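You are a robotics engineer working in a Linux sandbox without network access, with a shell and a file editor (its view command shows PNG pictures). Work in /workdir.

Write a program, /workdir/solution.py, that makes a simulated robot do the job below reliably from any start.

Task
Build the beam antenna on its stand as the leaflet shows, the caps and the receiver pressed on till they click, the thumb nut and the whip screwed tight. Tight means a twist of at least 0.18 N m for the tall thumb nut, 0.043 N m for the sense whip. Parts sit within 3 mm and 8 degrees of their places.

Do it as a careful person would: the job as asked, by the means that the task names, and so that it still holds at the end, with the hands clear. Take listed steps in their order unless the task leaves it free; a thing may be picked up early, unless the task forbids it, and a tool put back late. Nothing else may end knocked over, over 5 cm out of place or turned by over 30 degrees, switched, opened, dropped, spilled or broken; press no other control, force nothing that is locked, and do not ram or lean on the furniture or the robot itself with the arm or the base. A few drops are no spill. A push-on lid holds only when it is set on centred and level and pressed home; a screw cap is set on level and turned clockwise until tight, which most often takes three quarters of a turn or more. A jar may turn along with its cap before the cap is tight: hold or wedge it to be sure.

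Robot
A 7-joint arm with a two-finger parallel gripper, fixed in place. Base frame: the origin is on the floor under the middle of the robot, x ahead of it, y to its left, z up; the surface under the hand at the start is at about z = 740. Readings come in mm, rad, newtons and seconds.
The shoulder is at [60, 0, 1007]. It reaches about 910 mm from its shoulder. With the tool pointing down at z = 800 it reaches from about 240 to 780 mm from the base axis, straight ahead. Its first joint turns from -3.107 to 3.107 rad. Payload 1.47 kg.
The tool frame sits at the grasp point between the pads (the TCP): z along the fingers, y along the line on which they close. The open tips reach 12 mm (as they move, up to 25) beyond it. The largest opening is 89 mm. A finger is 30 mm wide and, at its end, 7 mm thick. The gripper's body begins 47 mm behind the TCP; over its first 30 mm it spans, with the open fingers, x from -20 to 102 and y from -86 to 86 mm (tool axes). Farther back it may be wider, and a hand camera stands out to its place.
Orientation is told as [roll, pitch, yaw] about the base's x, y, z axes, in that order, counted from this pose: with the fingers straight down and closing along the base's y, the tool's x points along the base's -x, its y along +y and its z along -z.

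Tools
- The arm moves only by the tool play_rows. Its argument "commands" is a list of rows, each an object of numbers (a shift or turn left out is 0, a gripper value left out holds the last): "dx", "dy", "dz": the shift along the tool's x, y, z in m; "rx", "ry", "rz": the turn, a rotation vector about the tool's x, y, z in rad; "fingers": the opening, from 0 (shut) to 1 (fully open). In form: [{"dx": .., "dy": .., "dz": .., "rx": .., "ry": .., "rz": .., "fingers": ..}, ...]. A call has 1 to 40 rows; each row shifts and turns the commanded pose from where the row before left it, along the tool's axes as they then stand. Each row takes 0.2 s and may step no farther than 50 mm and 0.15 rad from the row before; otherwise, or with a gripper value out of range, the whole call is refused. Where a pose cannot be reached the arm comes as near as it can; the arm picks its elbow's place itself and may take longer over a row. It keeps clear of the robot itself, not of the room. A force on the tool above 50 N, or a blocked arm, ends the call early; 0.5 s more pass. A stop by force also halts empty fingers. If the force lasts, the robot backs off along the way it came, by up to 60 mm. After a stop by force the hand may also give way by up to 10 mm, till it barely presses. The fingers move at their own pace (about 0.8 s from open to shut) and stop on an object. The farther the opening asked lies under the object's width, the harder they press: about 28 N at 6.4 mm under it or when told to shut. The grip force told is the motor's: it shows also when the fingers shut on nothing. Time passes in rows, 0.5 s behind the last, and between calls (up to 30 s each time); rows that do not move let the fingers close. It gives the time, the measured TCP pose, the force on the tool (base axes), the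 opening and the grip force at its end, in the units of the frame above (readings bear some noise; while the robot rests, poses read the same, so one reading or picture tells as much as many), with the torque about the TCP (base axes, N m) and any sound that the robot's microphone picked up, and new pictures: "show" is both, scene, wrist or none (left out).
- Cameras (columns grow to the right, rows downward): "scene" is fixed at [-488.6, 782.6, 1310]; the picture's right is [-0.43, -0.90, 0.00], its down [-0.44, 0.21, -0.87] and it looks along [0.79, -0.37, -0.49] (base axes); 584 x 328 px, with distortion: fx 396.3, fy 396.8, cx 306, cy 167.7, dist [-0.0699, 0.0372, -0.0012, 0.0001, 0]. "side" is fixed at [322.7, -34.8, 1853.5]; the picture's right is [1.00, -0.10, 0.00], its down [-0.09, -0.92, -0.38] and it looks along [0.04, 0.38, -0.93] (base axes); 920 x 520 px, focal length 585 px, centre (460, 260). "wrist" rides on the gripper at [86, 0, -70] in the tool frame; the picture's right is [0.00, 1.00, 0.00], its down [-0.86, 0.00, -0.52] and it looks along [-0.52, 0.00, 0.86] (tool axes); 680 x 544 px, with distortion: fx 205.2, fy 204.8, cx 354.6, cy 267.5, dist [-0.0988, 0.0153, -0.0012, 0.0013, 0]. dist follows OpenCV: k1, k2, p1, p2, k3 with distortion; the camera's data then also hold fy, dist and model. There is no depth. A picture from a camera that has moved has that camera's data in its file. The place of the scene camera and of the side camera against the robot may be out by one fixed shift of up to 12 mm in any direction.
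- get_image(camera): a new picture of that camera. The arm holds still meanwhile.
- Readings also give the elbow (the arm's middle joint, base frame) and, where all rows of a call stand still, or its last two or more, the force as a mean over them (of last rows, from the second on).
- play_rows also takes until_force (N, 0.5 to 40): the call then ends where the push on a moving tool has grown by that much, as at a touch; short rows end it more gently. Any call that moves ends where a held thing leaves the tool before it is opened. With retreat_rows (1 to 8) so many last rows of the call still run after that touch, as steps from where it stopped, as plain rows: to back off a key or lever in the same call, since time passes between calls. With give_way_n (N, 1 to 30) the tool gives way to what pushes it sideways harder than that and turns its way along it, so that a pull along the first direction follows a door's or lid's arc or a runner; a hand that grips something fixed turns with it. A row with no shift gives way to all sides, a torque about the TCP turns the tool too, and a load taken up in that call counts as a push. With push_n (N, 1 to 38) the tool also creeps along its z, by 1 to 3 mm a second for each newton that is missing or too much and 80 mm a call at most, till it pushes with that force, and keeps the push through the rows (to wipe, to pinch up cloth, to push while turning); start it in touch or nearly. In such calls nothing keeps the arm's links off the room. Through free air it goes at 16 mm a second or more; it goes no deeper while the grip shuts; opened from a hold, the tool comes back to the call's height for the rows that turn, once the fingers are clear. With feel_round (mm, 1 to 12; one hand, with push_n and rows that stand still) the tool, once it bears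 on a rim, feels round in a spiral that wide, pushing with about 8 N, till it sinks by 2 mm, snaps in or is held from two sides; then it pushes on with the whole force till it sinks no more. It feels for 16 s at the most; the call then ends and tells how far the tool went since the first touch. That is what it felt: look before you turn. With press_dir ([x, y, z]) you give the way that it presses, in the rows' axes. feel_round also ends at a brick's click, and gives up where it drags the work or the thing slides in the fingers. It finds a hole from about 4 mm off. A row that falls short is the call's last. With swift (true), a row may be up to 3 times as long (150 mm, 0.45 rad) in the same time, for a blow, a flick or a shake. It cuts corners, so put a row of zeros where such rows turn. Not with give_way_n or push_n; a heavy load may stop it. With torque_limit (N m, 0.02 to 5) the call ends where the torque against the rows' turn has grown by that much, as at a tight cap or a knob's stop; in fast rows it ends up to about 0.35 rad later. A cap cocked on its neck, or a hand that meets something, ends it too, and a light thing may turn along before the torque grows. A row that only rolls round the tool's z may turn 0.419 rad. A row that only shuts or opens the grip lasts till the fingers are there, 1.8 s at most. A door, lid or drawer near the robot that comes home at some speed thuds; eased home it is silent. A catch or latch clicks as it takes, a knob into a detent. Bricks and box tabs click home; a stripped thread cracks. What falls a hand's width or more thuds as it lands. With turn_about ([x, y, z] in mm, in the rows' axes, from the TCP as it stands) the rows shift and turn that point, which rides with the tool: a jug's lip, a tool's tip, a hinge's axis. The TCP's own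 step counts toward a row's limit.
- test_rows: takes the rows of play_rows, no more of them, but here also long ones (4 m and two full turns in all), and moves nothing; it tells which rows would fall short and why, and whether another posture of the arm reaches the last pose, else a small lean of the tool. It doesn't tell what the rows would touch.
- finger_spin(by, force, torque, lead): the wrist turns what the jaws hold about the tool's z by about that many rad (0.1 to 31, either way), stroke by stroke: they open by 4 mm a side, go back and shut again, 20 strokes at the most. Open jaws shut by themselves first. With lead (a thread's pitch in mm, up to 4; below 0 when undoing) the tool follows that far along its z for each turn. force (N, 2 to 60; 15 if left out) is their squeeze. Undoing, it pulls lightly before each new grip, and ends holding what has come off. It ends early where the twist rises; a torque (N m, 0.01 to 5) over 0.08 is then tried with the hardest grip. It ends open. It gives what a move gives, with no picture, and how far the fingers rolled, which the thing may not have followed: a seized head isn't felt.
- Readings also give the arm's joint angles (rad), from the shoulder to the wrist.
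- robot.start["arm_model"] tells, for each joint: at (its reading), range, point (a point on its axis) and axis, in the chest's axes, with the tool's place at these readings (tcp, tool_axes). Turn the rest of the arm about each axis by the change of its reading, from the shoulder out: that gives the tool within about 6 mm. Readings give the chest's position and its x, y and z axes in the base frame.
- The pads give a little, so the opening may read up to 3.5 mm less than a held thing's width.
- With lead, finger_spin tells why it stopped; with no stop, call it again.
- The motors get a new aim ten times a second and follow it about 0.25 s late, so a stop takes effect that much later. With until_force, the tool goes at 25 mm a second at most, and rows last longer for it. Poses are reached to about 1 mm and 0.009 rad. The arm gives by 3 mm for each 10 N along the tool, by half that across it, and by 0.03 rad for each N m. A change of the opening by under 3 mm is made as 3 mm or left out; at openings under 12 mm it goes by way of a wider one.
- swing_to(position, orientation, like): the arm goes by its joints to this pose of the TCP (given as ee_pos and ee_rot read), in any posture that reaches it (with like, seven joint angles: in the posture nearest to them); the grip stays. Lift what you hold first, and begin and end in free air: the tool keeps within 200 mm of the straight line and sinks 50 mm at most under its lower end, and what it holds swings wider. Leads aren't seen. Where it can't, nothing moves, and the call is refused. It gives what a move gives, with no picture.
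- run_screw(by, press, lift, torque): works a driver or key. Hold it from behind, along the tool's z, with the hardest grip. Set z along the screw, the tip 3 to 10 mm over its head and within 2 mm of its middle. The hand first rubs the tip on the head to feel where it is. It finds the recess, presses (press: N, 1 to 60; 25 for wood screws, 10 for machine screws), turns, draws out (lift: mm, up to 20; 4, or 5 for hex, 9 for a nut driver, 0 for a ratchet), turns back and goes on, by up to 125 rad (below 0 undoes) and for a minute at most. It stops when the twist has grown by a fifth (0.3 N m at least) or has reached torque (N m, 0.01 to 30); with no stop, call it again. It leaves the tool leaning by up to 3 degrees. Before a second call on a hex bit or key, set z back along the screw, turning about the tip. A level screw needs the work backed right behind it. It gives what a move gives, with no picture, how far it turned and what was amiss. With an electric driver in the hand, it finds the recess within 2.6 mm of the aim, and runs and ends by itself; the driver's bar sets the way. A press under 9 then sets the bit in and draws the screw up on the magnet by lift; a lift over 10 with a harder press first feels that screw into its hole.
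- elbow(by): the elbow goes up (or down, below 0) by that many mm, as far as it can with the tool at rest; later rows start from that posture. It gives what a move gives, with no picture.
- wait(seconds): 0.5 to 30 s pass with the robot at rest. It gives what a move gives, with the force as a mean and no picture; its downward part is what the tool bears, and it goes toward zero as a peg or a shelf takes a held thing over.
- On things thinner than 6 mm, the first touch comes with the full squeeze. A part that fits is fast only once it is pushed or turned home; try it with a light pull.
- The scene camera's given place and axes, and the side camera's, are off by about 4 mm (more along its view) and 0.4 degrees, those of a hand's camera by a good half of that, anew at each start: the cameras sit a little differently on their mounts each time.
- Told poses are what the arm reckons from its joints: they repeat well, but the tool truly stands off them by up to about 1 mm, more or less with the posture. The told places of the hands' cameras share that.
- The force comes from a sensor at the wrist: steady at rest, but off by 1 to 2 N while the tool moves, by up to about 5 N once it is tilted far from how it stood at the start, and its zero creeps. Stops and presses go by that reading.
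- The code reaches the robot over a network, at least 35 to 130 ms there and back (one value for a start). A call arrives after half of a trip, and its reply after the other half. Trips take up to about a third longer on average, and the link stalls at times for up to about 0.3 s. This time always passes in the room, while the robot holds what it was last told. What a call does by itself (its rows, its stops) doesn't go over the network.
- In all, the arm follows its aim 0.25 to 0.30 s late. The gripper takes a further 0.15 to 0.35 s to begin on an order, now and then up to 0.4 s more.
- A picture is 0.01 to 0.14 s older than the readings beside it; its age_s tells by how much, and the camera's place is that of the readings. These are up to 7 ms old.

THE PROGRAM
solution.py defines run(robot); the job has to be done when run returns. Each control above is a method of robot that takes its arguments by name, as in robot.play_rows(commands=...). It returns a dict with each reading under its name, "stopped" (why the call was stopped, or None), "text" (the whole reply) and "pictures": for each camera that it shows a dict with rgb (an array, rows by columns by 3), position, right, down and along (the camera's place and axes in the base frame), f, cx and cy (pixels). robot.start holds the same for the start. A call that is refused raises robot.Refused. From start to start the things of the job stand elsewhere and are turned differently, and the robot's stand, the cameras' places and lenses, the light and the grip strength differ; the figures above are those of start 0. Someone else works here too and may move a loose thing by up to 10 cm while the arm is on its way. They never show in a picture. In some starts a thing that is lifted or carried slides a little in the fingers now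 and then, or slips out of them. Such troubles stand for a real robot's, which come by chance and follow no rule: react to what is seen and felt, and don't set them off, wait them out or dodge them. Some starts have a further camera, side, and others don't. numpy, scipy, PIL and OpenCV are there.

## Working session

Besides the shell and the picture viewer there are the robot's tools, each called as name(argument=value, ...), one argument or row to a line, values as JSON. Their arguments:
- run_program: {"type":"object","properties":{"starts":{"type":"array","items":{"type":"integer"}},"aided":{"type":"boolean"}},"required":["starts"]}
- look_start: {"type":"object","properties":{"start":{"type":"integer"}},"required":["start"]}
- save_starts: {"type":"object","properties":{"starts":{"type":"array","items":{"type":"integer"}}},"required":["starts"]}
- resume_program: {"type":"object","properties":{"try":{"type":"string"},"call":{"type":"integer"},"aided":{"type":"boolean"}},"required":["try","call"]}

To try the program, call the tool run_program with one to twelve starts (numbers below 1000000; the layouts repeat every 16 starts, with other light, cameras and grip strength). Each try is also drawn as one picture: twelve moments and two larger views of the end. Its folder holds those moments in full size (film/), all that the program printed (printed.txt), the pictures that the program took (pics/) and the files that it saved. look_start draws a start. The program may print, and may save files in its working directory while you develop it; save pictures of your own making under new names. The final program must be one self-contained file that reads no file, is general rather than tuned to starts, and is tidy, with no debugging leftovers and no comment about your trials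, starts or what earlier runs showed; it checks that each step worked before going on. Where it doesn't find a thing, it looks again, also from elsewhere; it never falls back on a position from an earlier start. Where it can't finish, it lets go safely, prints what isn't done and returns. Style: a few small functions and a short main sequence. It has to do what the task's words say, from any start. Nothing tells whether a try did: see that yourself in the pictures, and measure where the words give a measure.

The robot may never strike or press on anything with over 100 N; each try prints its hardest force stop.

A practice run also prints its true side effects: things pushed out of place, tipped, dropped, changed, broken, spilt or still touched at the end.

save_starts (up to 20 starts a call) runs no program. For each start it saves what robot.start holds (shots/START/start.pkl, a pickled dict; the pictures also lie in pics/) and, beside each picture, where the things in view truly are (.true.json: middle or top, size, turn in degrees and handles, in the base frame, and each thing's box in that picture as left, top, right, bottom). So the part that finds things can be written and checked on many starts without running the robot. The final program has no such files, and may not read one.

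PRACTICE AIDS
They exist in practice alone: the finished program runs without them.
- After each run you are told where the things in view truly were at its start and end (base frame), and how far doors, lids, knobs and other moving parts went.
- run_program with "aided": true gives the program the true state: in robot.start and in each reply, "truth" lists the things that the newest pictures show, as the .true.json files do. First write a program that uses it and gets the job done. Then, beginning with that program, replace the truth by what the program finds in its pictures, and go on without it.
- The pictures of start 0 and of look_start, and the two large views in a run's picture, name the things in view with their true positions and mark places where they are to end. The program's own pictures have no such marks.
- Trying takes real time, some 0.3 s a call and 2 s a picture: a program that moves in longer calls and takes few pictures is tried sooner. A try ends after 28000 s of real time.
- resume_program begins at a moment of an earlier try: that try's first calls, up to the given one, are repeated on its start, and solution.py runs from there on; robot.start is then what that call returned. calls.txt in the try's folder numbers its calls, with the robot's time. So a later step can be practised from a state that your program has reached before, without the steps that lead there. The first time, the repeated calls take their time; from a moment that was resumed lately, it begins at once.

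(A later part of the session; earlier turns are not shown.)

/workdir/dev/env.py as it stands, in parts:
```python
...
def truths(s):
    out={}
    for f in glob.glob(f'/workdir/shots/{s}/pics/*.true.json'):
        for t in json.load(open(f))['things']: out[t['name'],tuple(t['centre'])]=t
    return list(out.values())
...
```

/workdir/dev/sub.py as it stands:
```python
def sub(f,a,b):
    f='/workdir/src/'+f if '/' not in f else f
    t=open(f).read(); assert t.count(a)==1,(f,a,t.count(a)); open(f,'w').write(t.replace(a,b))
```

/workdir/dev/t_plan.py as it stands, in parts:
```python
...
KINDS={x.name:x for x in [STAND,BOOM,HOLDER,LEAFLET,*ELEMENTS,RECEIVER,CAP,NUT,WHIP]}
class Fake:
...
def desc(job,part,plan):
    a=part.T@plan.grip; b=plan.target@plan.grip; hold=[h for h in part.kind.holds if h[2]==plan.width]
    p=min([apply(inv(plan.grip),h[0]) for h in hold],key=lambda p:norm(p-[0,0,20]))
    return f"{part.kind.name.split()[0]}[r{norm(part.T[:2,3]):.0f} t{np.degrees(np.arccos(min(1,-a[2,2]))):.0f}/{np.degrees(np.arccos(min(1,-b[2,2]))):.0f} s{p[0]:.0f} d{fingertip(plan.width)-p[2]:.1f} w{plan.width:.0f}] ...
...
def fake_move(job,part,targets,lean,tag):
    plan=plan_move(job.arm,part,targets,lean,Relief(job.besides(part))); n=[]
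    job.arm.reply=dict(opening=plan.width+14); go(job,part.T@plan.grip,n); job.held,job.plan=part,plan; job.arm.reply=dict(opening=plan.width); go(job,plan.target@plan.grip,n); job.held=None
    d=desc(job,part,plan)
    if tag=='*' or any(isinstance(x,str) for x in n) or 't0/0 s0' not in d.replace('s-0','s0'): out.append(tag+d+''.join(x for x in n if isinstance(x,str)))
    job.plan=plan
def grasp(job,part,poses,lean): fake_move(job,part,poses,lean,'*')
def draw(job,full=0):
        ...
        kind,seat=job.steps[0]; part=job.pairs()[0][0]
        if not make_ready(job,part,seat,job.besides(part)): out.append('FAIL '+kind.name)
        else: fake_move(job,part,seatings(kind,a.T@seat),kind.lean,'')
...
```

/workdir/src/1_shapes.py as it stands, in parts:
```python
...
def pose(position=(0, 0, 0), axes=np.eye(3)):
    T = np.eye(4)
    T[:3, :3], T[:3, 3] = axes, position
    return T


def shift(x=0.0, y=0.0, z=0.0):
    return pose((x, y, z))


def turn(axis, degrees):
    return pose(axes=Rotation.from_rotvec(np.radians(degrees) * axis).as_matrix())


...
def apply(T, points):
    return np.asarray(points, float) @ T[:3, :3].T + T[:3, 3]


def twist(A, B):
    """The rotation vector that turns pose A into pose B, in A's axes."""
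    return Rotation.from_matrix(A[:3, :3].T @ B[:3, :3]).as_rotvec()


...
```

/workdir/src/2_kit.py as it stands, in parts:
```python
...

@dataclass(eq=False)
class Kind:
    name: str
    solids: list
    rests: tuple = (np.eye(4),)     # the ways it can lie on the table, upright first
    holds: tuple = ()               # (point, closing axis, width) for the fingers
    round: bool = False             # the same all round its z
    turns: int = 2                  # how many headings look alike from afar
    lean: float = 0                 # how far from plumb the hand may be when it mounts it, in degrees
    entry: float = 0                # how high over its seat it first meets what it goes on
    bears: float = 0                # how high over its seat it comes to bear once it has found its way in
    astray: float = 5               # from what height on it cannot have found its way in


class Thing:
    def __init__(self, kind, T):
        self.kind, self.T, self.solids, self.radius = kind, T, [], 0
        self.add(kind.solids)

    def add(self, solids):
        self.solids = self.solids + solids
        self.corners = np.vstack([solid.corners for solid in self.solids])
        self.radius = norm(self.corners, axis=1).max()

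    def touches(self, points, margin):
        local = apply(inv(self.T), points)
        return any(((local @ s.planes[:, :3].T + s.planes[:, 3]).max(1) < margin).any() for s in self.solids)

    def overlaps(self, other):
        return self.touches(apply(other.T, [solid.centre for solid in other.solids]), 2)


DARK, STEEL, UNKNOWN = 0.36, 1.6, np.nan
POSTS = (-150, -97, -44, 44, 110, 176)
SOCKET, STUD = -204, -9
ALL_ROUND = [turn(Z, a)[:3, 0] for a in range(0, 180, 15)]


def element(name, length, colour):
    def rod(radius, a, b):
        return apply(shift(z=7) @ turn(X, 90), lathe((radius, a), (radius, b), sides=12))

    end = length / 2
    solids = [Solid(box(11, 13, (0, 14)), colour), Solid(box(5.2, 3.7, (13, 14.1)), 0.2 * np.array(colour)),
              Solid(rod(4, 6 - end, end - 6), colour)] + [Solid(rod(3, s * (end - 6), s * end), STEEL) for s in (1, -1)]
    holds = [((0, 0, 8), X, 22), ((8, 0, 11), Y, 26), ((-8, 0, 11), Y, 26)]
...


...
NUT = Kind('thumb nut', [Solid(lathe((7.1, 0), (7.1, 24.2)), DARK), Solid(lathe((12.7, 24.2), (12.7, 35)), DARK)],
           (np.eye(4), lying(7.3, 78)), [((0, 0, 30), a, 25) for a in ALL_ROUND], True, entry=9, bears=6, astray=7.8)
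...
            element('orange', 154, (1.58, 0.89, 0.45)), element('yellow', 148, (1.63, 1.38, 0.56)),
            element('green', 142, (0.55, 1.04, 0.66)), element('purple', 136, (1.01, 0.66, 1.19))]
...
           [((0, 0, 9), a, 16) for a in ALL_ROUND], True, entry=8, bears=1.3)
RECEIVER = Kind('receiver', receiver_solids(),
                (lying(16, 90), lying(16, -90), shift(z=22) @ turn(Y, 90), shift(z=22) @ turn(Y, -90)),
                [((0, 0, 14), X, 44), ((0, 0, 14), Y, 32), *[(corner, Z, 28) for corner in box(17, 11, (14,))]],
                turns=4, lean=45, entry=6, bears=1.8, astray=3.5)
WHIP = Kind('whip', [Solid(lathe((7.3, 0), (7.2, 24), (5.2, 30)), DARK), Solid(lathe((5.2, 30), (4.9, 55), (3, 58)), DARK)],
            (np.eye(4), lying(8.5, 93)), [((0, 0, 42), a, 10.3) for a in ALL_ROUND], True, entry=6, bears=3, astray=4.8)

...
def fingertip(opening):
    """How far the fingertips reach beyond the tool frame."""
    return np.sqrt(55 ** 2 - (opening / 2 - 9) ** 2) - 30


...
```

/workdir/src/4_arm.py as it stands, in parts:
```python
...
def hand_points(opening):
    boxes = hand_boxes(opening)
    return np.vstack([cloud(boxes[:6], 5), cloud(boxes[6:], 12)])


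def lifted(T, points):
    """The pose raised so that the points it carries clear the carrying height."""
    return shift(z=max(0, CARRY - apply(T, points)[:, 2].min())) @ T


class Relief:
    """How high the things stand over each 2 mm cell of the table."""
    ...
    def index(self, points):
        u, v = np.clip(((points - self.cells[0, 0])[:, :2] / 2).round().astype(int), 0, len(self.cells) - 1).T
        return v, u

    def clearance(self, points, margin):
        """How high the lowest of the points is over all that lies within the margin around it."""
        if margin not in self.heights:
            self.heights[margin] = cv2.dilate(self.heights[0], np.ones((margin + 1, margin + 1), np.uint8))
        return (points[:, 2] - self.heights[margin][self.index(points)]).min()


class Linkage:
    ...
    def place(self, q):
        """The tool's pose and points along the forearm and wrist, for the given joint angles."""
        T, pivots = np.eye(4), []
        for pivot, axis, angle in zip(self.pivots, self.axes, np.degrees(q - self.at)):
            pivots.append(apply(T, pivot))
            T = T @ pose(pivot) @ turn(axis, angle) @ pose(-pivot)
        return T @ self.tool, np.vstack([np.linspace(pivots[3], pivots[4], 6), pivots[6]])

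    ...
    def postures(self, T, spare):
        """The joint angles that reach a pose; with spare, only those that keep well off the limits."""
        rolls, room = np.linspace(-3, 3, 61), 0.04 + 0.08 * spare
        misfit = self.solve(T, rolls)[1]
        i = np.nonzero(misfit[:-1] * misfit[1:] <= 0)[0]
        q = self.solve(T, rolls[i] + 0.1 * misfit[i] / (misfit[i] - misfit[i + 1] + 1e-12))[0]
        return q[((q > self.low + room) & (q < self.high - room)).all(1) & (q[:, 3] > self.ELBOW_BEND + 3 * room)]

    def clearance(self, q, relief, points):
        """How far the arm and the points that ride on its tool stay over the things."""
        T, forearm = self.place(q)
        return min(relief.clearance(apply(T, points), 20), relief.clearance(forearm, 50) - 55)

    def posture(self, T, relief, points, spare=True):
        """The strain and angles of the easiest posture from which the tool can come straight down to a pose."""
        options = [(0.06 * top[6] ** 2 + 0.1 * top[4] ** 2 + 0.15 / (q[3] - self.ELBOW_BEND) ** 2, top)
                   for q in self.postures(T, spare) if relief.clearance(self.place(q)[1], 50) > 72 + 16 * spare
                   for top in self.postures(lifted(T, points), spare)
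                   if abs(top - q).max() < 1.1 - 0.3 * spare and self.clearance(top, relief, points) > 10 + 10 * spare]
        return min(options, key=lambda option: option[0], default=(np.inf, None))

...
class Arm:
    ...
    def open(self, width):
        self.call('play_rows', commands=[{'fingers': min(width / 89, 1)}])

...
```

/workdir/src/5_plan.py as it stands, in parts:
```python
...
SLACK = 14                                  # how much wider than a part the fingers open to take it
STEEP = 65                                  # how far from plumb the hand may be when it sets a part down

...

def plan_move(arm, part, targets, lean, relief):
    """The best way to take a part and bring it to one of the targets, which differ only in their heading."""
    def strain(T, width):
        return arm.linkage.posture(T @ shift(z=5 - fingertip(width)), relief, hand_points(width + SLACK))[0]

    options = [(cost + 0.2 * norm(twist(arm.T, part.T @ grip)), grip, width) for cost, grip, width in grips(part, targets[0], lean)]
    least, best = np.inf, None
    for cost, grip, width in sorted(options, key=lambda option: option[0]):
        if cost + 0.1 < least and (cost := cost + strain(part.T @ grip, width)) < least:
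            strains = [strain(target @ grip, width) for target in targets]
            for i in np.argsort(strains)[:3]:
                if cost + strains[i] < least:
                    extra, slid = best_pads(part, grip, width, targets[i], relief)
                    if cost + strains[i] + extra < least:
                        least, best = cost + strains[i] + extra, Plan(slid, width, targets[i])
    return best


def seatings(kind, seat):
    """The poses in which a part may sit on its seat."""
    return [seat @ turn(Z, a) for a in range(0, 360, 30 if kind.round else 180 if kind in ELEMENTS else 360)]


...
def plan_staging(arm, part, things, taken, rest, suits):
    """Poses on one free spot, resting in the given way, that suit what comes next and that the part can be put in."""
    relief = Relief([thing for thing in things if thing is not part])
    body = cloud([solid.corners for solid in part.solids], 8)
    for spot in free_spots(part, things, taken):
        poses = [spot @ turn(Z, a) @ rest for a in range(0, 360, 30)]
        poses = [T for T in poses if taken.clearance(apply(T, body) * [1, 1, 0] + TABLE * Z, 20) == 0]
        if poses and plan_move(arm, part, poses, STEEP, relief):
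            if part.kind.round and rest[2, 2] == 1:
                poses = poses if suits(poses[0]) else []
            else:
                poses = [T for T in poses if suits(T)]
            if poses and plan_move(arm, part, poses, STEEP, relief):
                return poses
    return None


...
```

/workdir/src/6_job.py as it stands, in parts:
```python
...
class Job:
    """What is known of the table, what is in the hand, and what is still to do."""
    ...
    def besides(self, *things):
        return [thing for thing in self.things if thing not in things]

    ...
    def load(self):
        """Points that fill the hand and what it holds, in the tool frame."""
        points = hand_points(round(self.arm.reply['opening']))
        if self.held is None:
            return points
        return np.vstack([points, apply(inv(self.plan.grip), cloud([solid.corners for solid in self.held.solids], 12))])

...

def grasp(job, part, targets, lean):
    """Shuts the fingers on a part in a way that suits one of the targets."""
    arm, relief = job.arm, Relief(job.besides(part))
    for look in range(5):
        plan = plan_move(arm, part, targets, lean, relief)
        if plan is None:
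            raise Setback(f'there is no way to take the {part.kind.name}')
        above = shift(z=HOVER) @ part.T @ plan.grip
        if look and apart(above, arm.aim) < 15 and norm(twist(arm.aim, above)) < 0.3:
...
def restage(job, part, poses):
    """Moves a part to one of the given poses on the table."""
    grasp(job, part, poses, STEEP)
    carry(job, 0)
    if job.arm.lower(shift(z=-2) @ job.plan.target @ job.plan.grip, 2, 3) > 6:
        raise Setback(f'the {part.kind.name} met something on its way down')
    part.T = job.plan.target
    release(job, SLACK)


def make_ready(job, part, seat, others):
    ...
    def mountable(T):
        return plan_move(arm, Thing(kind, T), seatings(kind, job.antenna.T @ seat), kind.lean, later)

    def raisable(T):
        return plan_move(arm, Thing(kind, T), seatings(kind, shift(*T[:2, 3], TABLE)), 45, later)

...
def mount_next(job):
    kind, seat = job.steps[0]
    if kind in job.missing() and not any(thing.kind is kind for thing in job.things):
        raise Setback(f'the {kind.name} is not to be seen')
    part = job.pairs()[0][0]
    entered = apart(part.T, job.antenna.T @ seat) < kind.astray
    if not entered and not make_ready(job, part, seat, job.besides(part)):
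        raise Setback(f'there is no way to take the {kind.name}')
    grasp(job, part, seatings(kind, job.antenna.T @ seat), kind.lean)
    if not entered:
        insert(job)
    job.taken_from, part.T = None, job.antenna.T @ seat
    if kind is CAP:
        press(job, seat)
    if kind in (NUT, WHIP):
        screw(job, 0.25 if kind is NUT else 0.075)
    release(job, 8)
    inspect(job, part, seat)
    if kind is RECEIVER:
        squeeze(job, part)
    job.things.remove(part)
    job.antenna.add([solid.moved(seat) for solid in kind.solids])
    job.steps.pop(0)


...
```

```bash
cd /workdir && python3 - <<'E'
exec(open('dev/sub.py').read())
f='2_kit.py'
sub(f,"""    holds: tuple = ()               # (point, closing axis, width) for the fingers
""","""    holds: tuple = ()               # (point, closing axis, width) for the fingers
    corner_holds: tuple = ()        # weaker holds, good enough for moving it on the table
""")
sub(f,"""    holds = [((0, 0, 8), X, 22), ((8, 0, 11), Y, 26), ((-8, 0, 11), Y, 26)]
    return Kind(f'{name} element', solids, holds=holds, turns=1, lean=10, entry=22)""",
"""    return Kind(f'{name} element', solids, holds=[((0, 0, 8), X, 22)],
                corner_holds=[((x, 0, 11), Y, 26) for x in (8, -8)], turns=1, entry=22)""")
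sub(f,"for a in ALL_ROUND], True, entry=9","for a in ALL_ROUND], round=True, entry=9")
sub(f,"for a in ALL_ROUND], True, entry=8","for a in ALL_ROUND], round=True, entry=8")
sub(f,"for a in ALL_ROUND], True, entry=6","for a in ALL_ROUND], round=True, entry=6")
sub(f,"((0, 0, 14), Y, 32), *[(corner, Z, 28) for corner in box(17, 11, (14,))]],","((0, 0, 14), Y, 32)], [(corner, Z, 28) for corner in box(17, 11, (14,))],")
f='5_plan.py'
t=open('src/'+f).read()
a=t.index("STEEP = 65"); b=t.index("def seatings")
t=t[:a]+'''

@dataclass
class Plan:
    grip: np.ndarray        # the tool's pose in the part's frame
    width: float
    target: np.ndarray      # where the part is to go


def grips(part, target, mounting):
    """Ways to hold a part that leave the hand upright enough at the target, each with its awkwardness."""
    kind = part.kind
    holds = [(0, *hold) for hold in kind.holds] + [(1.5, *hold) for hold in kind.corner_holds if not mounting]
    for (weakness, point, axis, width), sign, pitch in product(holds, (1, -1), np.arange(-75, 76, 7.5)):
        across = sign * part.T[:3, :3] @ axis
        ahead = np.cross(Z, across)
        if abs(across[2]) < 0.15:
            level = pose(apply(part.T, point), np.c_[ahead / norm(ahead), across, np.cross(ahead / norm(ahead), across)])
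            grip = inv(part.T) @ level @ turn(Y, pitch)
            tilt = np.degrees(np.arccos(np.clip(-target[2] @ grip[:, 2], -1, 1)))
            if tilt < 4 + (kind.lean if mounting else 62):
                yield weakness + (pitch / 45) ** 2 + (tilt / 45) ** 2, grip, width


def best_pads(part, grip, width, target, relief, mounting):
    """Slides the pads over the hold till the fingers touch nothing at either end; gives the cost and that grip."""
    best, points = (np.inf, None), np.vstack([hand_points(width + SLACK), hand_points(width + 3)])
    for side, depth in product((0, 4, -4, 8, -8, 11.5, -11.5), (8, 6.5, 5, 3)):
        slid, cost = grip @ shift(side, 0, depth - fingertip(width)), (side / 10) ** 2 + ((8 - depth) / 6) ** 2
        if cost < min(best[0], 0.65 if mounting else np.inf):
            hand = apply(part.T @ slid, points)
            gap = relief.clearance(hand, 2)
            if gap > 1 and relief.clearance(apply(target @ slid, hand_points(width + 8)), 0) > 1:
                cost += 0.4 * max(2.9 - gap, 0) + 0.6 * (relief.clearance(hand, 6) < 1)
                if cost < best[0] and not part.touches(hand[hand[:, 2] < part.T[2, 3] + 40], 0.8):
                    best = cost, slid
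    return best


def plan_move(arm, part, targets, relief, mounting=False):
    """The best way to take a part and bring it to one of the targets, which differ only in their heading."""
    def strain(T, width):
        return arm.linkage.posture(T @ shift(z=5 - fingertip(width)), relief, hand_points(width + SLACK))[0]

    options = [(cost + 0.2 * norm(twist(arm.T, part.T @ grip)), grip, width)
               for cost, grip, width in grips(part, targets[0], mounting)]
    least, best = np.inf, None
    for cost, grip, width in sorted(options, key=lambda option: option[0]):
        if cost + 0.1 < least and (cost := cost + strain(part.T @ grip, width)) < least:
            strains = [strain(target @ grip, width) for target in targets]
            for i in np.argsort(strains)[:3]:
                if cost + strains[i] < least:
                    extra, slid = best_pads(part, grip, width, targets[i], relief, mounting)
                    if cost + strains[i] + extra < least:
                        least, best = cost + strains[i] + extra, Plan(slid, width, targets[i])
    return best


'''+t[b:]
t=t.replace("poses, STEEP, relief)","poses, relief)")
open('src/'+f,'w').write(t)
f='6_job.py'
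sub(f,"def grasp(job, part, targets, lean):","def grasp(job, part, targets, mounting=False):")
sub(f,"plan_move(arm, part, targets, lean, relief)","plan_move(arm, part, targets, relief, mounting)")
sub(f,"grasp(job, part, poses, STEEP)","grasp(job, part, poses)")
sub(f,"job.antenna.T @ seat), kind.lean, later)","job.antenna.T @ seat), later, mounting=True)")
sub(f,"TABLE)), 45, later)","TABLE)), later)")
sub(f,"job.antenna.T @ seat), kind.lean)","job.antenna.T @ seat), mounting=True)")
f='dev/t_plan.py'
sub(f,"plan_move(job.arm,part,targets,lean,Relief(job.besides(part)))","plan_move(job.arm,part,targets,Relief(job.besides(part)),tag!='*')")
sub(f,"def grasp(job,part,poses,lean): fake_move(job,part,poses,lean,'*')","def grasp(job,part,poses): fake_move(job,part,poses,0,'*')")
sub(f,"for h in part.kind.holds if","for h in [*part.kind.holds,*part.kind.corner_holds] if")
sub(f,"out.append('FAIL '+kind.name)","out.append('FAIL '+kind.name+str(part.T[:2,3].round()))")
E
cat > /tmp/d.py <<'E'
import sys; sys.argv=sys.argv[:1]
exec(open('/workdir/dev/t_plan.py').read())
for s,kind,near in ((0,CAP,(100,777)),(8,CAP,(900,400)),(10,RECEIVER,(0,0)),(15,ELEMENTS[4],(0,0))):
    st=pickle.load(open(f'/workdir/data/survey{s}.pkl','rb'))[0]; job=Job(Fake(st))
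    job.things+=[Thing(KINDS[n],T) for n,T in pickle.load(open(f'/workdir/data/found{s}.pkl','rb'))]
    if s==8: job.things.append(Thing(CAP,shift(*max([t['centre'] for t in truths(8) if 'cap' in t['name']],key=lambda c:norm(c[:2]))[:2],TABLE)))
    a=job.antenna=[t for t in job.things if t.kind is STAND][0]
    part=min([t for t in job.things if t.kind is kind],key=lambda t:norm(t.T[:2,3]-near))
    relief=Relief(job.besides(part)); tg=part.T; print(s,part.kind.name,part.T[:3,3],part.T[2,:3]); L=job.arm.linkage; n=0
    for cost,grip,w in sorted(grips(part,tg,False),key=lambda g:g[0]):
        g=grip@shift(z=5-fingertip(w)); T=part.T@g; pts=hand_points(w+14); qs=L.postures(T,0)
        if len(qs) and n<7:
            n+=1; tops=L.postures(lifted(T,pts),0)
            print('  ',round(cost,2),w,qs[0],'wrist',round(relief.clearance(L.place(qs[0])[1],50)),[(round(t[3]-.4,2),round(L.clearance(t,relief,pts))) for t in tops],round(L.posture(T,relief,pts)[0],2),round(best_pads(part,grip,w,shift(400,0,1000),relief,False)[0],2))
E
python3 /tmp/d.py | sed 's/np.float..//g'
```

```text
0 cap [108.11 776.96 747.96] [ 0.  1. -0.]
8 cap [731. 552. 740.] [0. 0. 1.]
   2.0 16 [ 0.69  1.41  0.    0.7  -0.44  0.27 -2.6 ] wrist 124 [((0.48), 51)] inf inf
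   2.0 16 [ 0.69  1.41  0.    0.7  -0.44  0.27  0.54] wrist 124 [((0.49), 41)] inf 1.62
   2.0 16 [0.69 1.4  0.   0.74 0.29 0.23 2.79] wrist 51 [((0.51), 6)] inf inf
   2.0 16 [ 0.69  1.4   0.    0.74  0.29  0.23 -0.35] wrist 51 [((0.51), -5)] inf inf
   2.72 16 [ 0.73  1.45  0.    0.61 -1.06  0.42 -1.83] wrist 96 [((0.47), 135)] inf inf
   2.72 16 [ 0.73  1.45  0.    0.61 -1.06  0.42  1.31] wrist 96 [((0.47), 135)] inf 1.57
   2.72 16 [ 0.65  1.4   0.    0.76 -0.94  0.12 -2.13] wrist 96 [((0.63), 63)] inf inf
10 receiver [634.61 396.81 756.27] [0. 1. 0.]
   0.0 44 [ 0.59  1.14  0.    0.83  0.    1.18 -2.57] wrist 170 [] inf 0.0
   0.0 44 [0.59 1.14 0.   0.83 0.   1.18 0.58] wrist 170 [] inf 0.0
   0.06 44 [ 0.61  0.99  0.    1.13 -0.09  0.91 -2.49] wrist 168 [((0.61), 135)] 0.66 0.0
   0.06 44 [ 0.61  0.99  0.    1.13 -0.09  0.91  0.65] wrist 168 [((0.61), 135)] 0.3 0.0
   0.22 44 [ 0.63  0.9   0.    1.33 -0.23  0.71 -2.37] wrist 164 [((0.85), 135)] 0.53 0.0
   0.22 44 [ 0.63  0.9   0.    1.33 -0.23  0.71  0.77] wrist 164 [((0.85), 135)] 0.21 0.0
   0.5 44 [ 0.64  0.85  0.    1.47 -0.45  0.54 -2.17] wrist 157 [((1.03), 135)] 0.46 0.0
15 green element [ 750.79 -385.2   739.92] [0. 0. 1.]
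   0.5 22 [-0.52  1.14 -0.    0.99  0.08  0.62  2.96] wrist 62 [((0.53), 4)] inf inf
   0.5 22 [-0.52  1.14 -0.    0.99  0.08  0.62 -0.18] wrist 62 [((0.53), 4)] inf inf
   0.89 22 [-0.51  1.06 -0.    1.21  0.17  0.35  2.88] wrist 84 [((0.81), 16)] inf inf
   0.89 22 [-0.51  1.06 -0.    1.21  0.17  0.35 -0.26] wrist 84 [((0.81), 16)] inf inf
   1.39 22 [-0.49  1.04 -0.    1.33  0.44  0.13  2.64] wrist 100 [((0.99), 23)] 0.66 inf
   1.39 22 [-0.49  1.04 -0.    1.33  0.44  0.13 -0.51] wrist 100 [((0.99), 23)] 0.18 inf
   2.0 22 [-0.43  1.06 -0.    1.29  1.21  0.02  1.91] wrist 113 [((1.1), 42)] 0.62 inf
```

```bash
cd /workdir; ls -la src dev; cat dev/build.sh; wc -l src/*
```

```text
dev:
total 160
drwxr-xr-x 2 agent agent 4096 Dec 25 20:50 .
drwxr-xr-x 9 agent agent 4096 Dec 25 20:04 ..
-rw-r--r-- 1 agent agent  141 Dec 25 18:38 all.py
-rw-r--r-- 1 agent agent 5888 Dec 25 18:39 ba.py
-rw-r--r-- 1 agent agent 4970 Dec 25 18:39 ba1.pkl
-rw-r--r-- 1 agent agent 6473 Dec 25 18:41 ba2.pkl
-rw-r--r-- 1 agent agent 3470 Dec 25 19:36 base.py
-rwxr-xr-x 1 agent agent  403 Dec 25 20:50 build.sh
-rw-r--r-- 1 agent agent 1448 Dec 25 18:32 cam.py
-rw-r--r-- 1 agent agent 1155 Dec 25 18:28 e1.py
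-rw-r--r-- 1 agent agent  772 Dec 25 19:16 e10.py
-rw-r--r-- 1 agent agent 1144 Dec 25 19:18 e11.py
-rw-r--r-- 1 agent agent  312 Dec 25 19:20 e12.py
-rw-r--r-- 1 agent agent 1074 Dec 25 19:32 e13.py
-rw-r--r-- 1 agent agent  414 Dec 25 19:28 e14.py
-rw-r--r-- 1 agent agent  838 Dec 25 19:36 e15.py
-rw-r--r-- 1 agent agent 1497 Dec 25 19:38 e16.py
-rw-r--r-- 1 agent agent  496 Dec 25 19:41 e17.py
-rw-r--r-- 1 agent agent  555 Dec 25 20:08 e18.py
-rw-r--r-- 1 agent agent 1542 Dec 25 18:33 e2.py
-rw-r--r-- 1 agent agent  848 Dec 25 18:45 e3.py
-rw-r--r-- 1 agent agent  593 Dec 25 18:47 e4.py
-rw-r--r-- 1 agent agent  540 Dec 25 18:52 e5.py
-rw-r--r-- 1 agent agent 1004 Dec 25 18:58 e6.py
-rw-r--r-- 1 agent agent  959 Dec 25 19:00 e7.py
-rw-r--r-- 1 agent agent  683 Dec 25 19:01 e8.py
-rw-r--r-- 1 agent agent 1303 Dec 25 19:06 e9.py
-rw-r--r-- 1 agent agent 1842 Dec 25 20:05 env.py
-rw-r--r-- 1 agent agent 5692 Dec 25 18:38 fitv.py
-rw-r--r-- 1 agent agent 1248 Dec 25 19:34 ik.py
-rw-r--r-- 1 agent agent 1711 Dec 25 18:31 kin.py
-rw-r--r-- 1 agent agent  719 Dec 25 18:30 mont.py
-rw-r--r-- 1 agent agent  158 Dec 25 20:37 sub.py
-rw-r--r-- 1 agent agent 1811 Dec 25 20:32 t_find.py
-rw-r--r-- 1 agent agent 3384 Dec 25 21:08 t_plan.py
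-rw-r--r-- 1 agent agent  871 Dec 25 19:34 x.py

src:
total 76
drwxr-xr-x 2 agent agent  4096 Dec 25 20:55 .
drwxr-xr-x 9 agent agent  4096 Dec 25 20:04 ..
-rw-r--r-- 1 agent agent  4817 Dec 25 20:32 1_shapes.py
-rw-r--r-- 1 agent agent  6721 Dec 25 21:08 2_kit.py
-rw-r--r-- 1 agent agent 15511 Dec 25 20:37 3_vision.py
-rw-r--r-- 1 agent agent  9364 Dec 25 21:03 4_arm.py
-rw-r--r-- 1 agent agent  5930 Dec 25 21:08 5_plan.py
-rw-r--r-- 1 agent agent 14857 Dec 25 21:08 6_job.py
#!/bin/bash
# dev/build.sh [dbg [extra.py]]
cd /workdir
python3 - "$@" <<'P'
import glob,sys
parts=[open(f).read().strip('\n') for f in sorted(glob.glob('src/*.py'))]
if len(sys.argv)>1: parts+=[open('dev/dbg.py').read()]+[open(f).read() for f in sys.argv[2:]]
open('solution.py','w').write('\n\n\n'.join(parts)+'\n')
P
python3 -c "import ast;ast.parse(open('solution.py').read())" && wc -l solution.py
  128 src/1_shapes.py
  119 src/2_kit.py
  277 src/3_vision.py
  177 src/4_arm.py
  109 src/5_plan.py
  358 src/6_job.py
 1168 total
```

```bash
cd /workdir; cat src/1_shapes.py src/2_kit.py
```

```text
"""Builds the beam antenna on its stand.

Things are found by fitting their shapes to pictures of the wrist camera. Each part is picked up, turned over on
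the table if need be, lined up over its seat, lowered by touch and then pressed or screwed home.
Lengths are in mm, forces in N, and poses are 4 x 4 matrices in the base frame.
"""
from dataclasses import dataclass
from functools import lru_cache
from itertools import product

import cv2
import numpy as np
from numpy.linalg import inv, norm
from scipy.spatial import ConvexHull
from scipy.spatial.transform import Rotation

TABLE = 740.0
X, Y, Z = np.eye(3)


class Setback(Exception):
    """A step did not work out, and may be tried again."""


# ---------------------------------------------------------------- poses and solids

def pose(position=(0, 0, 0), axes=np.eye(3)):
    T = np.eye(4)
    T[:3, :3], T[:3, 3] = axes, position
    return T


def shift(x=0.0, y=0.0, z=0.0):
    return pose((x, y, z))


def turn(axis, degrees):
    return pose(axes=Rotation.from_rotvec(np.radians(degrees) * axis).as_matrix())


def tool_pose(reply):
    return pose(reply['ee_pos'], Rotation.from_euler('xyz', reply['ee_rot']).as_matrix() * [-1, 1, -1])


def apply(T, points):
    return np.asarray(points, float) @ T[:3, :3].T + T[:3, 3]


def twist(A, B):
    """The rotation vector that turns pose A into pose B, in A's axes."""
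    return Rotation.from_matrix(A[:3, :3].T @ B[:3, :3]).as_rotvec()


def apart(A, B):
    return norm(A[:3, 3] - B[:3, 3])


def bearing(v):
    return np.degrees(np.arctan2(v[1], v[0]))


def box(x, y, z):
    """Corners of a box; each side is a range or a half length."""
    return np.array(list(product(*[s if np.ndim(s) else (-s, s) for s in (x, y, z)])), float)


def lathe(*profile, sides=20):
    """Corners of a round body about z with the given (radius, height) outline."""
    a = np.arange(sides) * 2 * np.pi / sides
    return np.vstack([np.c_[r * np.cos(a), r * np.sin(a), np.full(sides, z)] for r, z in profile])


class Solid:
    """A convex body. Its colour is given as a multiple of the table's."""

    def __init__(self, corners, colour):
        hull = ConvexHull(corners)
        self.corners, self.colour = corners, np.ones(3) * colour
        self.planes = np.unique(hull.equations.round(5), axis=0)
        self.centre = (corners.min(0) + corners.max(0)) / 2
        self.radius = norm(corners - self.centre, axis=1).max()
        normals = hull.equations[:, :3]
        edges = [(np.delete(hull.simplices[f], k), (f, g)) for f, beside in enumerate(hull.neighbors)
                 for k, g in enumerate(beside) if f < g and normals[f] @ normals[g] < 0.9999]
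        self.edges, self.faces = corners[[e for e, _ in edges]], normals[[f for _, f in edges]]

    def moved(self, T):
        return Solid(apply(T, self.corners), self.colour)


def cast(things, origins, rays):
    """The distance along each ray to the first of the things or to the table, and the colour seen there."""
    origins = np.broadcast_to(origins, rays.shape)
    depth, colour = (origins[:, 2] - TABLE + 3) / np.maximum(-rays[:, 2], 1e-3), np.ones(rays.shape)

    def passing(o, d, centre, radius):
        v = centre - o
        return np.nonzero(np.einsum('ij,ij->i', v, v) - np.einsum('ij,ij->i', v, d) ** 2 < radius ** 2)[0]

    for thing in things:
        near = passing(origins, rays, thing.T[:3, 3], thing.radius)
        o, d = apply(inv(thing.T), origins[near]), rays[near] @ thing.T[:3, :3]
        for solid in thing.solids if len(near) else ():
            i = passing(o, d, solid.centre, solid.radius)
            if len(i):
                slope = d[i] @ solid.planes[:, :3].T + 1e-9
                t = -(o[i] @ solid.planes[:, :3].T + solid.planes[:, 3]) / slope
                entry = np.where(slope < 0, t, 0)
                face, entry = entry.argmax(1), entry.max(1)
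                hit = (entry < np.where(slope > 0, t, np.inf).min(1)) & (entry < depth[near[i]])
                light = 0.42 + 0.58 * np.clip(solid.planes[face[hit], :3] @ thing.T[2, :3], -0.3, 1)
                depth[near[i[hit]]], colour[near[i[hit]]] = entry[hit], np.outer(light, solid.colour)
    return depth, colour


def grid(centre, half, step, height):
    """A level square grid of points."""
    a = np.arange(-(half // step), half // step + 1) * step
    return np.dstack([*np.meshgrid(centre[0] + a, centre[1] + a), np.full((len(a), len(a)), height)])


def from_above(things, cells):
    """The height and colour of the things over each cell of a grid."""
    origins = (cells * [1, 1, 0]).reshape(-1, 3) + (TABLE + 500) * Z
    depth, colour = cast(things, origins, np.broadcast_to(-Z, origins.shape))
    return np.float32(np.maximum(TABLE + 500 - depth, TABLE).reshape(cells.shape[:2])), colour.reshape(cells.shape)


# ---------------------------------------------------------------- the kit

@dataclass(eq=False)
class Kind:
    name: str
    solids: list
    rests: tuple = (np.eye(4),)     # the ways it can lie on the table, upright first
    holds: tuple = ()               # (point, closing axis, width) for the fingers
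    corner_holds: tuple = ()        # weaker holds, good enough for moving it on the table
    round: bool = False             # the same all round its z
    turns: int = 2                  # how many headings look alike from afar
    lean: float = 0                 # how far from plumb the hand may be when it mounts it, in degrees
    entry: float = 0                # how high over its seat it first meets what it goes on
    bears: float = 0                # how high over its seat it comes to bear once it has found its way in
    astray: float = 5               # from what height on it cannot have found its way in


class Thing:
    def __init__(self, kind, T):
        self.kind, self.T, self.solids, self.radius = kind, T, [], 0
        self.add(kind.solids)

    def add(self, solids):
        self.solids = self.solids + solids
        self.corners = np.vstack([solid.corners for solid in self.solids])
        self.radius = norm(self.corners, axis=1).max()

    def touches(self, points, margin):
        local = apply(inv(self.T), points)
        return any(((local @ s.planes[:, :3].T + s.planes[:, 3]).max(1) < margin).any() for s in self.solids)

    def overlaps(self, other):
        return self.touches(apply(other.T, [solid.centre for solid in other.solids]), 2)


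DARK, STEEL, UNKNOWN = 0.36, 1.6, np.nan
POSTS = (-150, -97, -44, 44, 110, 176)
SOCKET, STUD = -204, -9
ALL_ROUND = [turn(Z, a)[:3, 0] for a in range(0, 180, 15)]


def element(name, length, colour):
    def rod(radius, a, b):
        return apply(shift(z=7) @ turn(X, 90), lathe((radius, a), (radius, b), sides=12))

    end = length / 2
    solids = [Solid(box(11, 13, (0, 14)), colour), Solid(box(5.2, 3.7, (13, 14.1)), 0.2 * np.array(colour)),
              Solid(rod(4, 6 - end, end - 6), colour)] + [Solid(rod(3, s * (end - 6), s * end), STEEL) for s in (1, -1)]
    return Kind(f'{name} element', solids, holds=[((0, 0, 8), X, 22)],
                corner_holds=[((x, 0, 11), Y, 26) for x in (8, -8)], turns=1, entry=22)


def stand_solids():
    wall = np.array([(x, y, z) for x in (-28, 28) for y, z in ((8.4, 50), (13.5, 50), (13.5, 61), (11, 61), (8.4, 58.5))])
    return [Solid(lathe((70, 0), (70, 13), (68, 15), sides=48), 0.48), Solid(lathe((15.8, 15), (15.8, 22)), 0.9),
            Solid(lathe((11, 22), (11, 44)), 0.9), Solid(box(28, 13.5, (44, 50)), DARK),
            Solid(wall, DARK), Solid(wall * [1, -1, 1], DARK), Solid(lathe((3.1, 61), (3.1, 73.5), (2, 75)), STEEL)]


def boom_solids():
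    post = [Solid(box(4.9, 3.4, (16, 29.5)), DARK), Solid(lathe((2.4, 29.5), (2.4, 37), (1.4, 38), sides=12), DARK)]
    return [Solid(box((-228.5, 196.5), 8, (0, 16)), 1.6), Solid(box((-232, -228.5), 8, (0, 16)), DARK),
            Solid(box((196.5, 200), 8, (0, 16)), DARK), Solid(lathe((3.3, 15), (3.3, 16.1)), DARK),
            Solid(box(18, 8, (16, 26)) + SOCKET * X, 0.45), Solid(box(13.5, 2, (25, 26.1)) + SOCKET * X, 0.16),
            *[solid.moved(shift(x)) for x in POSTS for solid in post]]


def receiver_solids():
    case = np.vstack([lathe((4, 0), (4, 28), sides=12) + corner for corner in box(18, 12, (0,))])
    return [Solid(case, (0.51, 1.06, 1.04)), Solid(box((-13, -6.6), 1.7, (-6, 0)), DARK),
            Solid(box((-3.1, 12.7), 1.7, (-6, 0)), DARK), Solid(lathe((5, 28), (5, 30), sides=6) + STUD * X, (1.5, 1.3, 0.6)),
            Solid(lathe((3, 30), (3, 34.5), (2, 36)) + STUD * X, STEEL)]


def lying(height, degrees):
    return shift(z=height) @ turn(X, degrees)


STAND = Kind('stand', stand_solids(), turns=13)
HOLDER = Kind('holder', [Solid(box(62, 32, (0, 4)), 0.6), Solid(box((3, 47), 19, (4, 16)), 0.6),
                         Solid(box((11, 39), 2, (15, 16.1)), 0.16), Solid(lathe((3, 4), (3, 12)) - 40 * X, STEEL)])
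LEAFLET = Kind('leaflet', [Solid(apply(lying(4, -30), box(210, (0, 2), (0, 297))), 2.1)],
               (np.eye(4), turn(Z, 180)), turns=1)
ROBOT = Kind('robot', [Solid(lathe((90, 0), (90, 220)), UNKNOWN)])
BOOM = Kind('boom', boom_solids(), holds=[((-50, 0, 8), Y, 16)], entry=25)
NUT = Kind('thumb nut', [Solid(lathe((7.1, 0), (7.1, 24.2)), DARK), Solid(lathe((12.7, 24.2), (12.7, 35)), DARK)],
           (np.eye(4), lying(7.3, 78)), [((0, 0, 30), a, 25) for a in ALL_ROUND], round=True, entry=9, bears=6, astray=7.8)
ELEMENTS = [element('blue', 176, (0.55, 0.78, 1.3)), element('red', 164, (1.42, 0.64, 0.6)),
            element('orange', 154, (1.58, 0.89, 0.45)), element('yellow', 148, (1.63, 1.38, 0.56)),
            element('green', 142, (0.55, 1.04, 0.66)), element('purple', 136, (1.01, 0.66, 1.19))]
CAP = Kind('cap', [Solid(lathe((8, 0), (8, 15)), 1.65)], (np.eye(4), lying(8, 90)),
           [((0, 0, 9), a, 16) for a in ALL_ROUND], round=True, entry=8, bears=1.3)
RECEIVER = Kind('receiver', receiver_solids(),
                (lying(16, 90), lying(16, -90), shift(z=22) @ turn(Y, 90), shift(z=22) @ turn(Y, -90)),
                [((0, 0, 14), X, 44), ((0, 0, 14), Y, 32)], [(corner, Z, 28) for corner in box(17, 11, (14,))],
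                turns=4, lean=45, entry=6, bears=1.8, astray=3.5)
WHIP = Kind('whip', [Solid(lathe((7.3, 0), (7.2, 24), (5.2, 30)), DARK), Solid(lathe((5.2, 30), (4.9, 55), (3, 58)), DARK)],
            (np.eye(4), lying(8.5, 93)), [((0, 0, 42), a, 10.3) for a in ALL_ROUND], round=True, entry=6, bears=3, astray=4.8)

STEPS = [(BOOM, shift(z=50)), (NUT, shift(z=66)),
         *[(kind, shift(x, z=66)) for kind, x in zip(ELEMENTS, POSTS)], *[(CAP, shift(x, z=80)) for x in POSTS],
         (RECEIVER, shift(SOCKET, z=76)), (WHIP, shift(SOCKET + STUD, z=106))]
ELBOW_ROOM = Solid(box((-300, -165), (-330, 0), (0, 60)), UNKNOWN)    # kept free for the hand beside the socket


def fingertip(opening):
    """How far the fingertips reach beyond the tool frame."""
    return np.sqrt(55 ** 2 - (opening / 2 - 9) ** 2) - 30


def hand_boxes(opening):
    """The pad, plate and rib of both fingers, then the rest of the hand, in the tool frame."""
    tip, y = fingertip(opening), opening / 2
    side = [box(13.7, (y, y + 2), (tip - 38, tip - 0.2)), box(15.3, (y + 2, y + 7.8), (tip - 38, tip)),
            box(10, (y + 2, y + 12.6), (tip - 38, tip - 11.7)), box(19, (y, y + 22), (tip - 50, tip - 36))]
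    return [*[b * [1, s, 1] for b in side for s in (1, -1)], box(19, y + 34, (-47, tip - 50)),
            box(20, 59 + 0.3 * opening, (-95, -47)), box((-20, 102), 45, (-100, -47)), box(40, 40, (-250, -80))]
```

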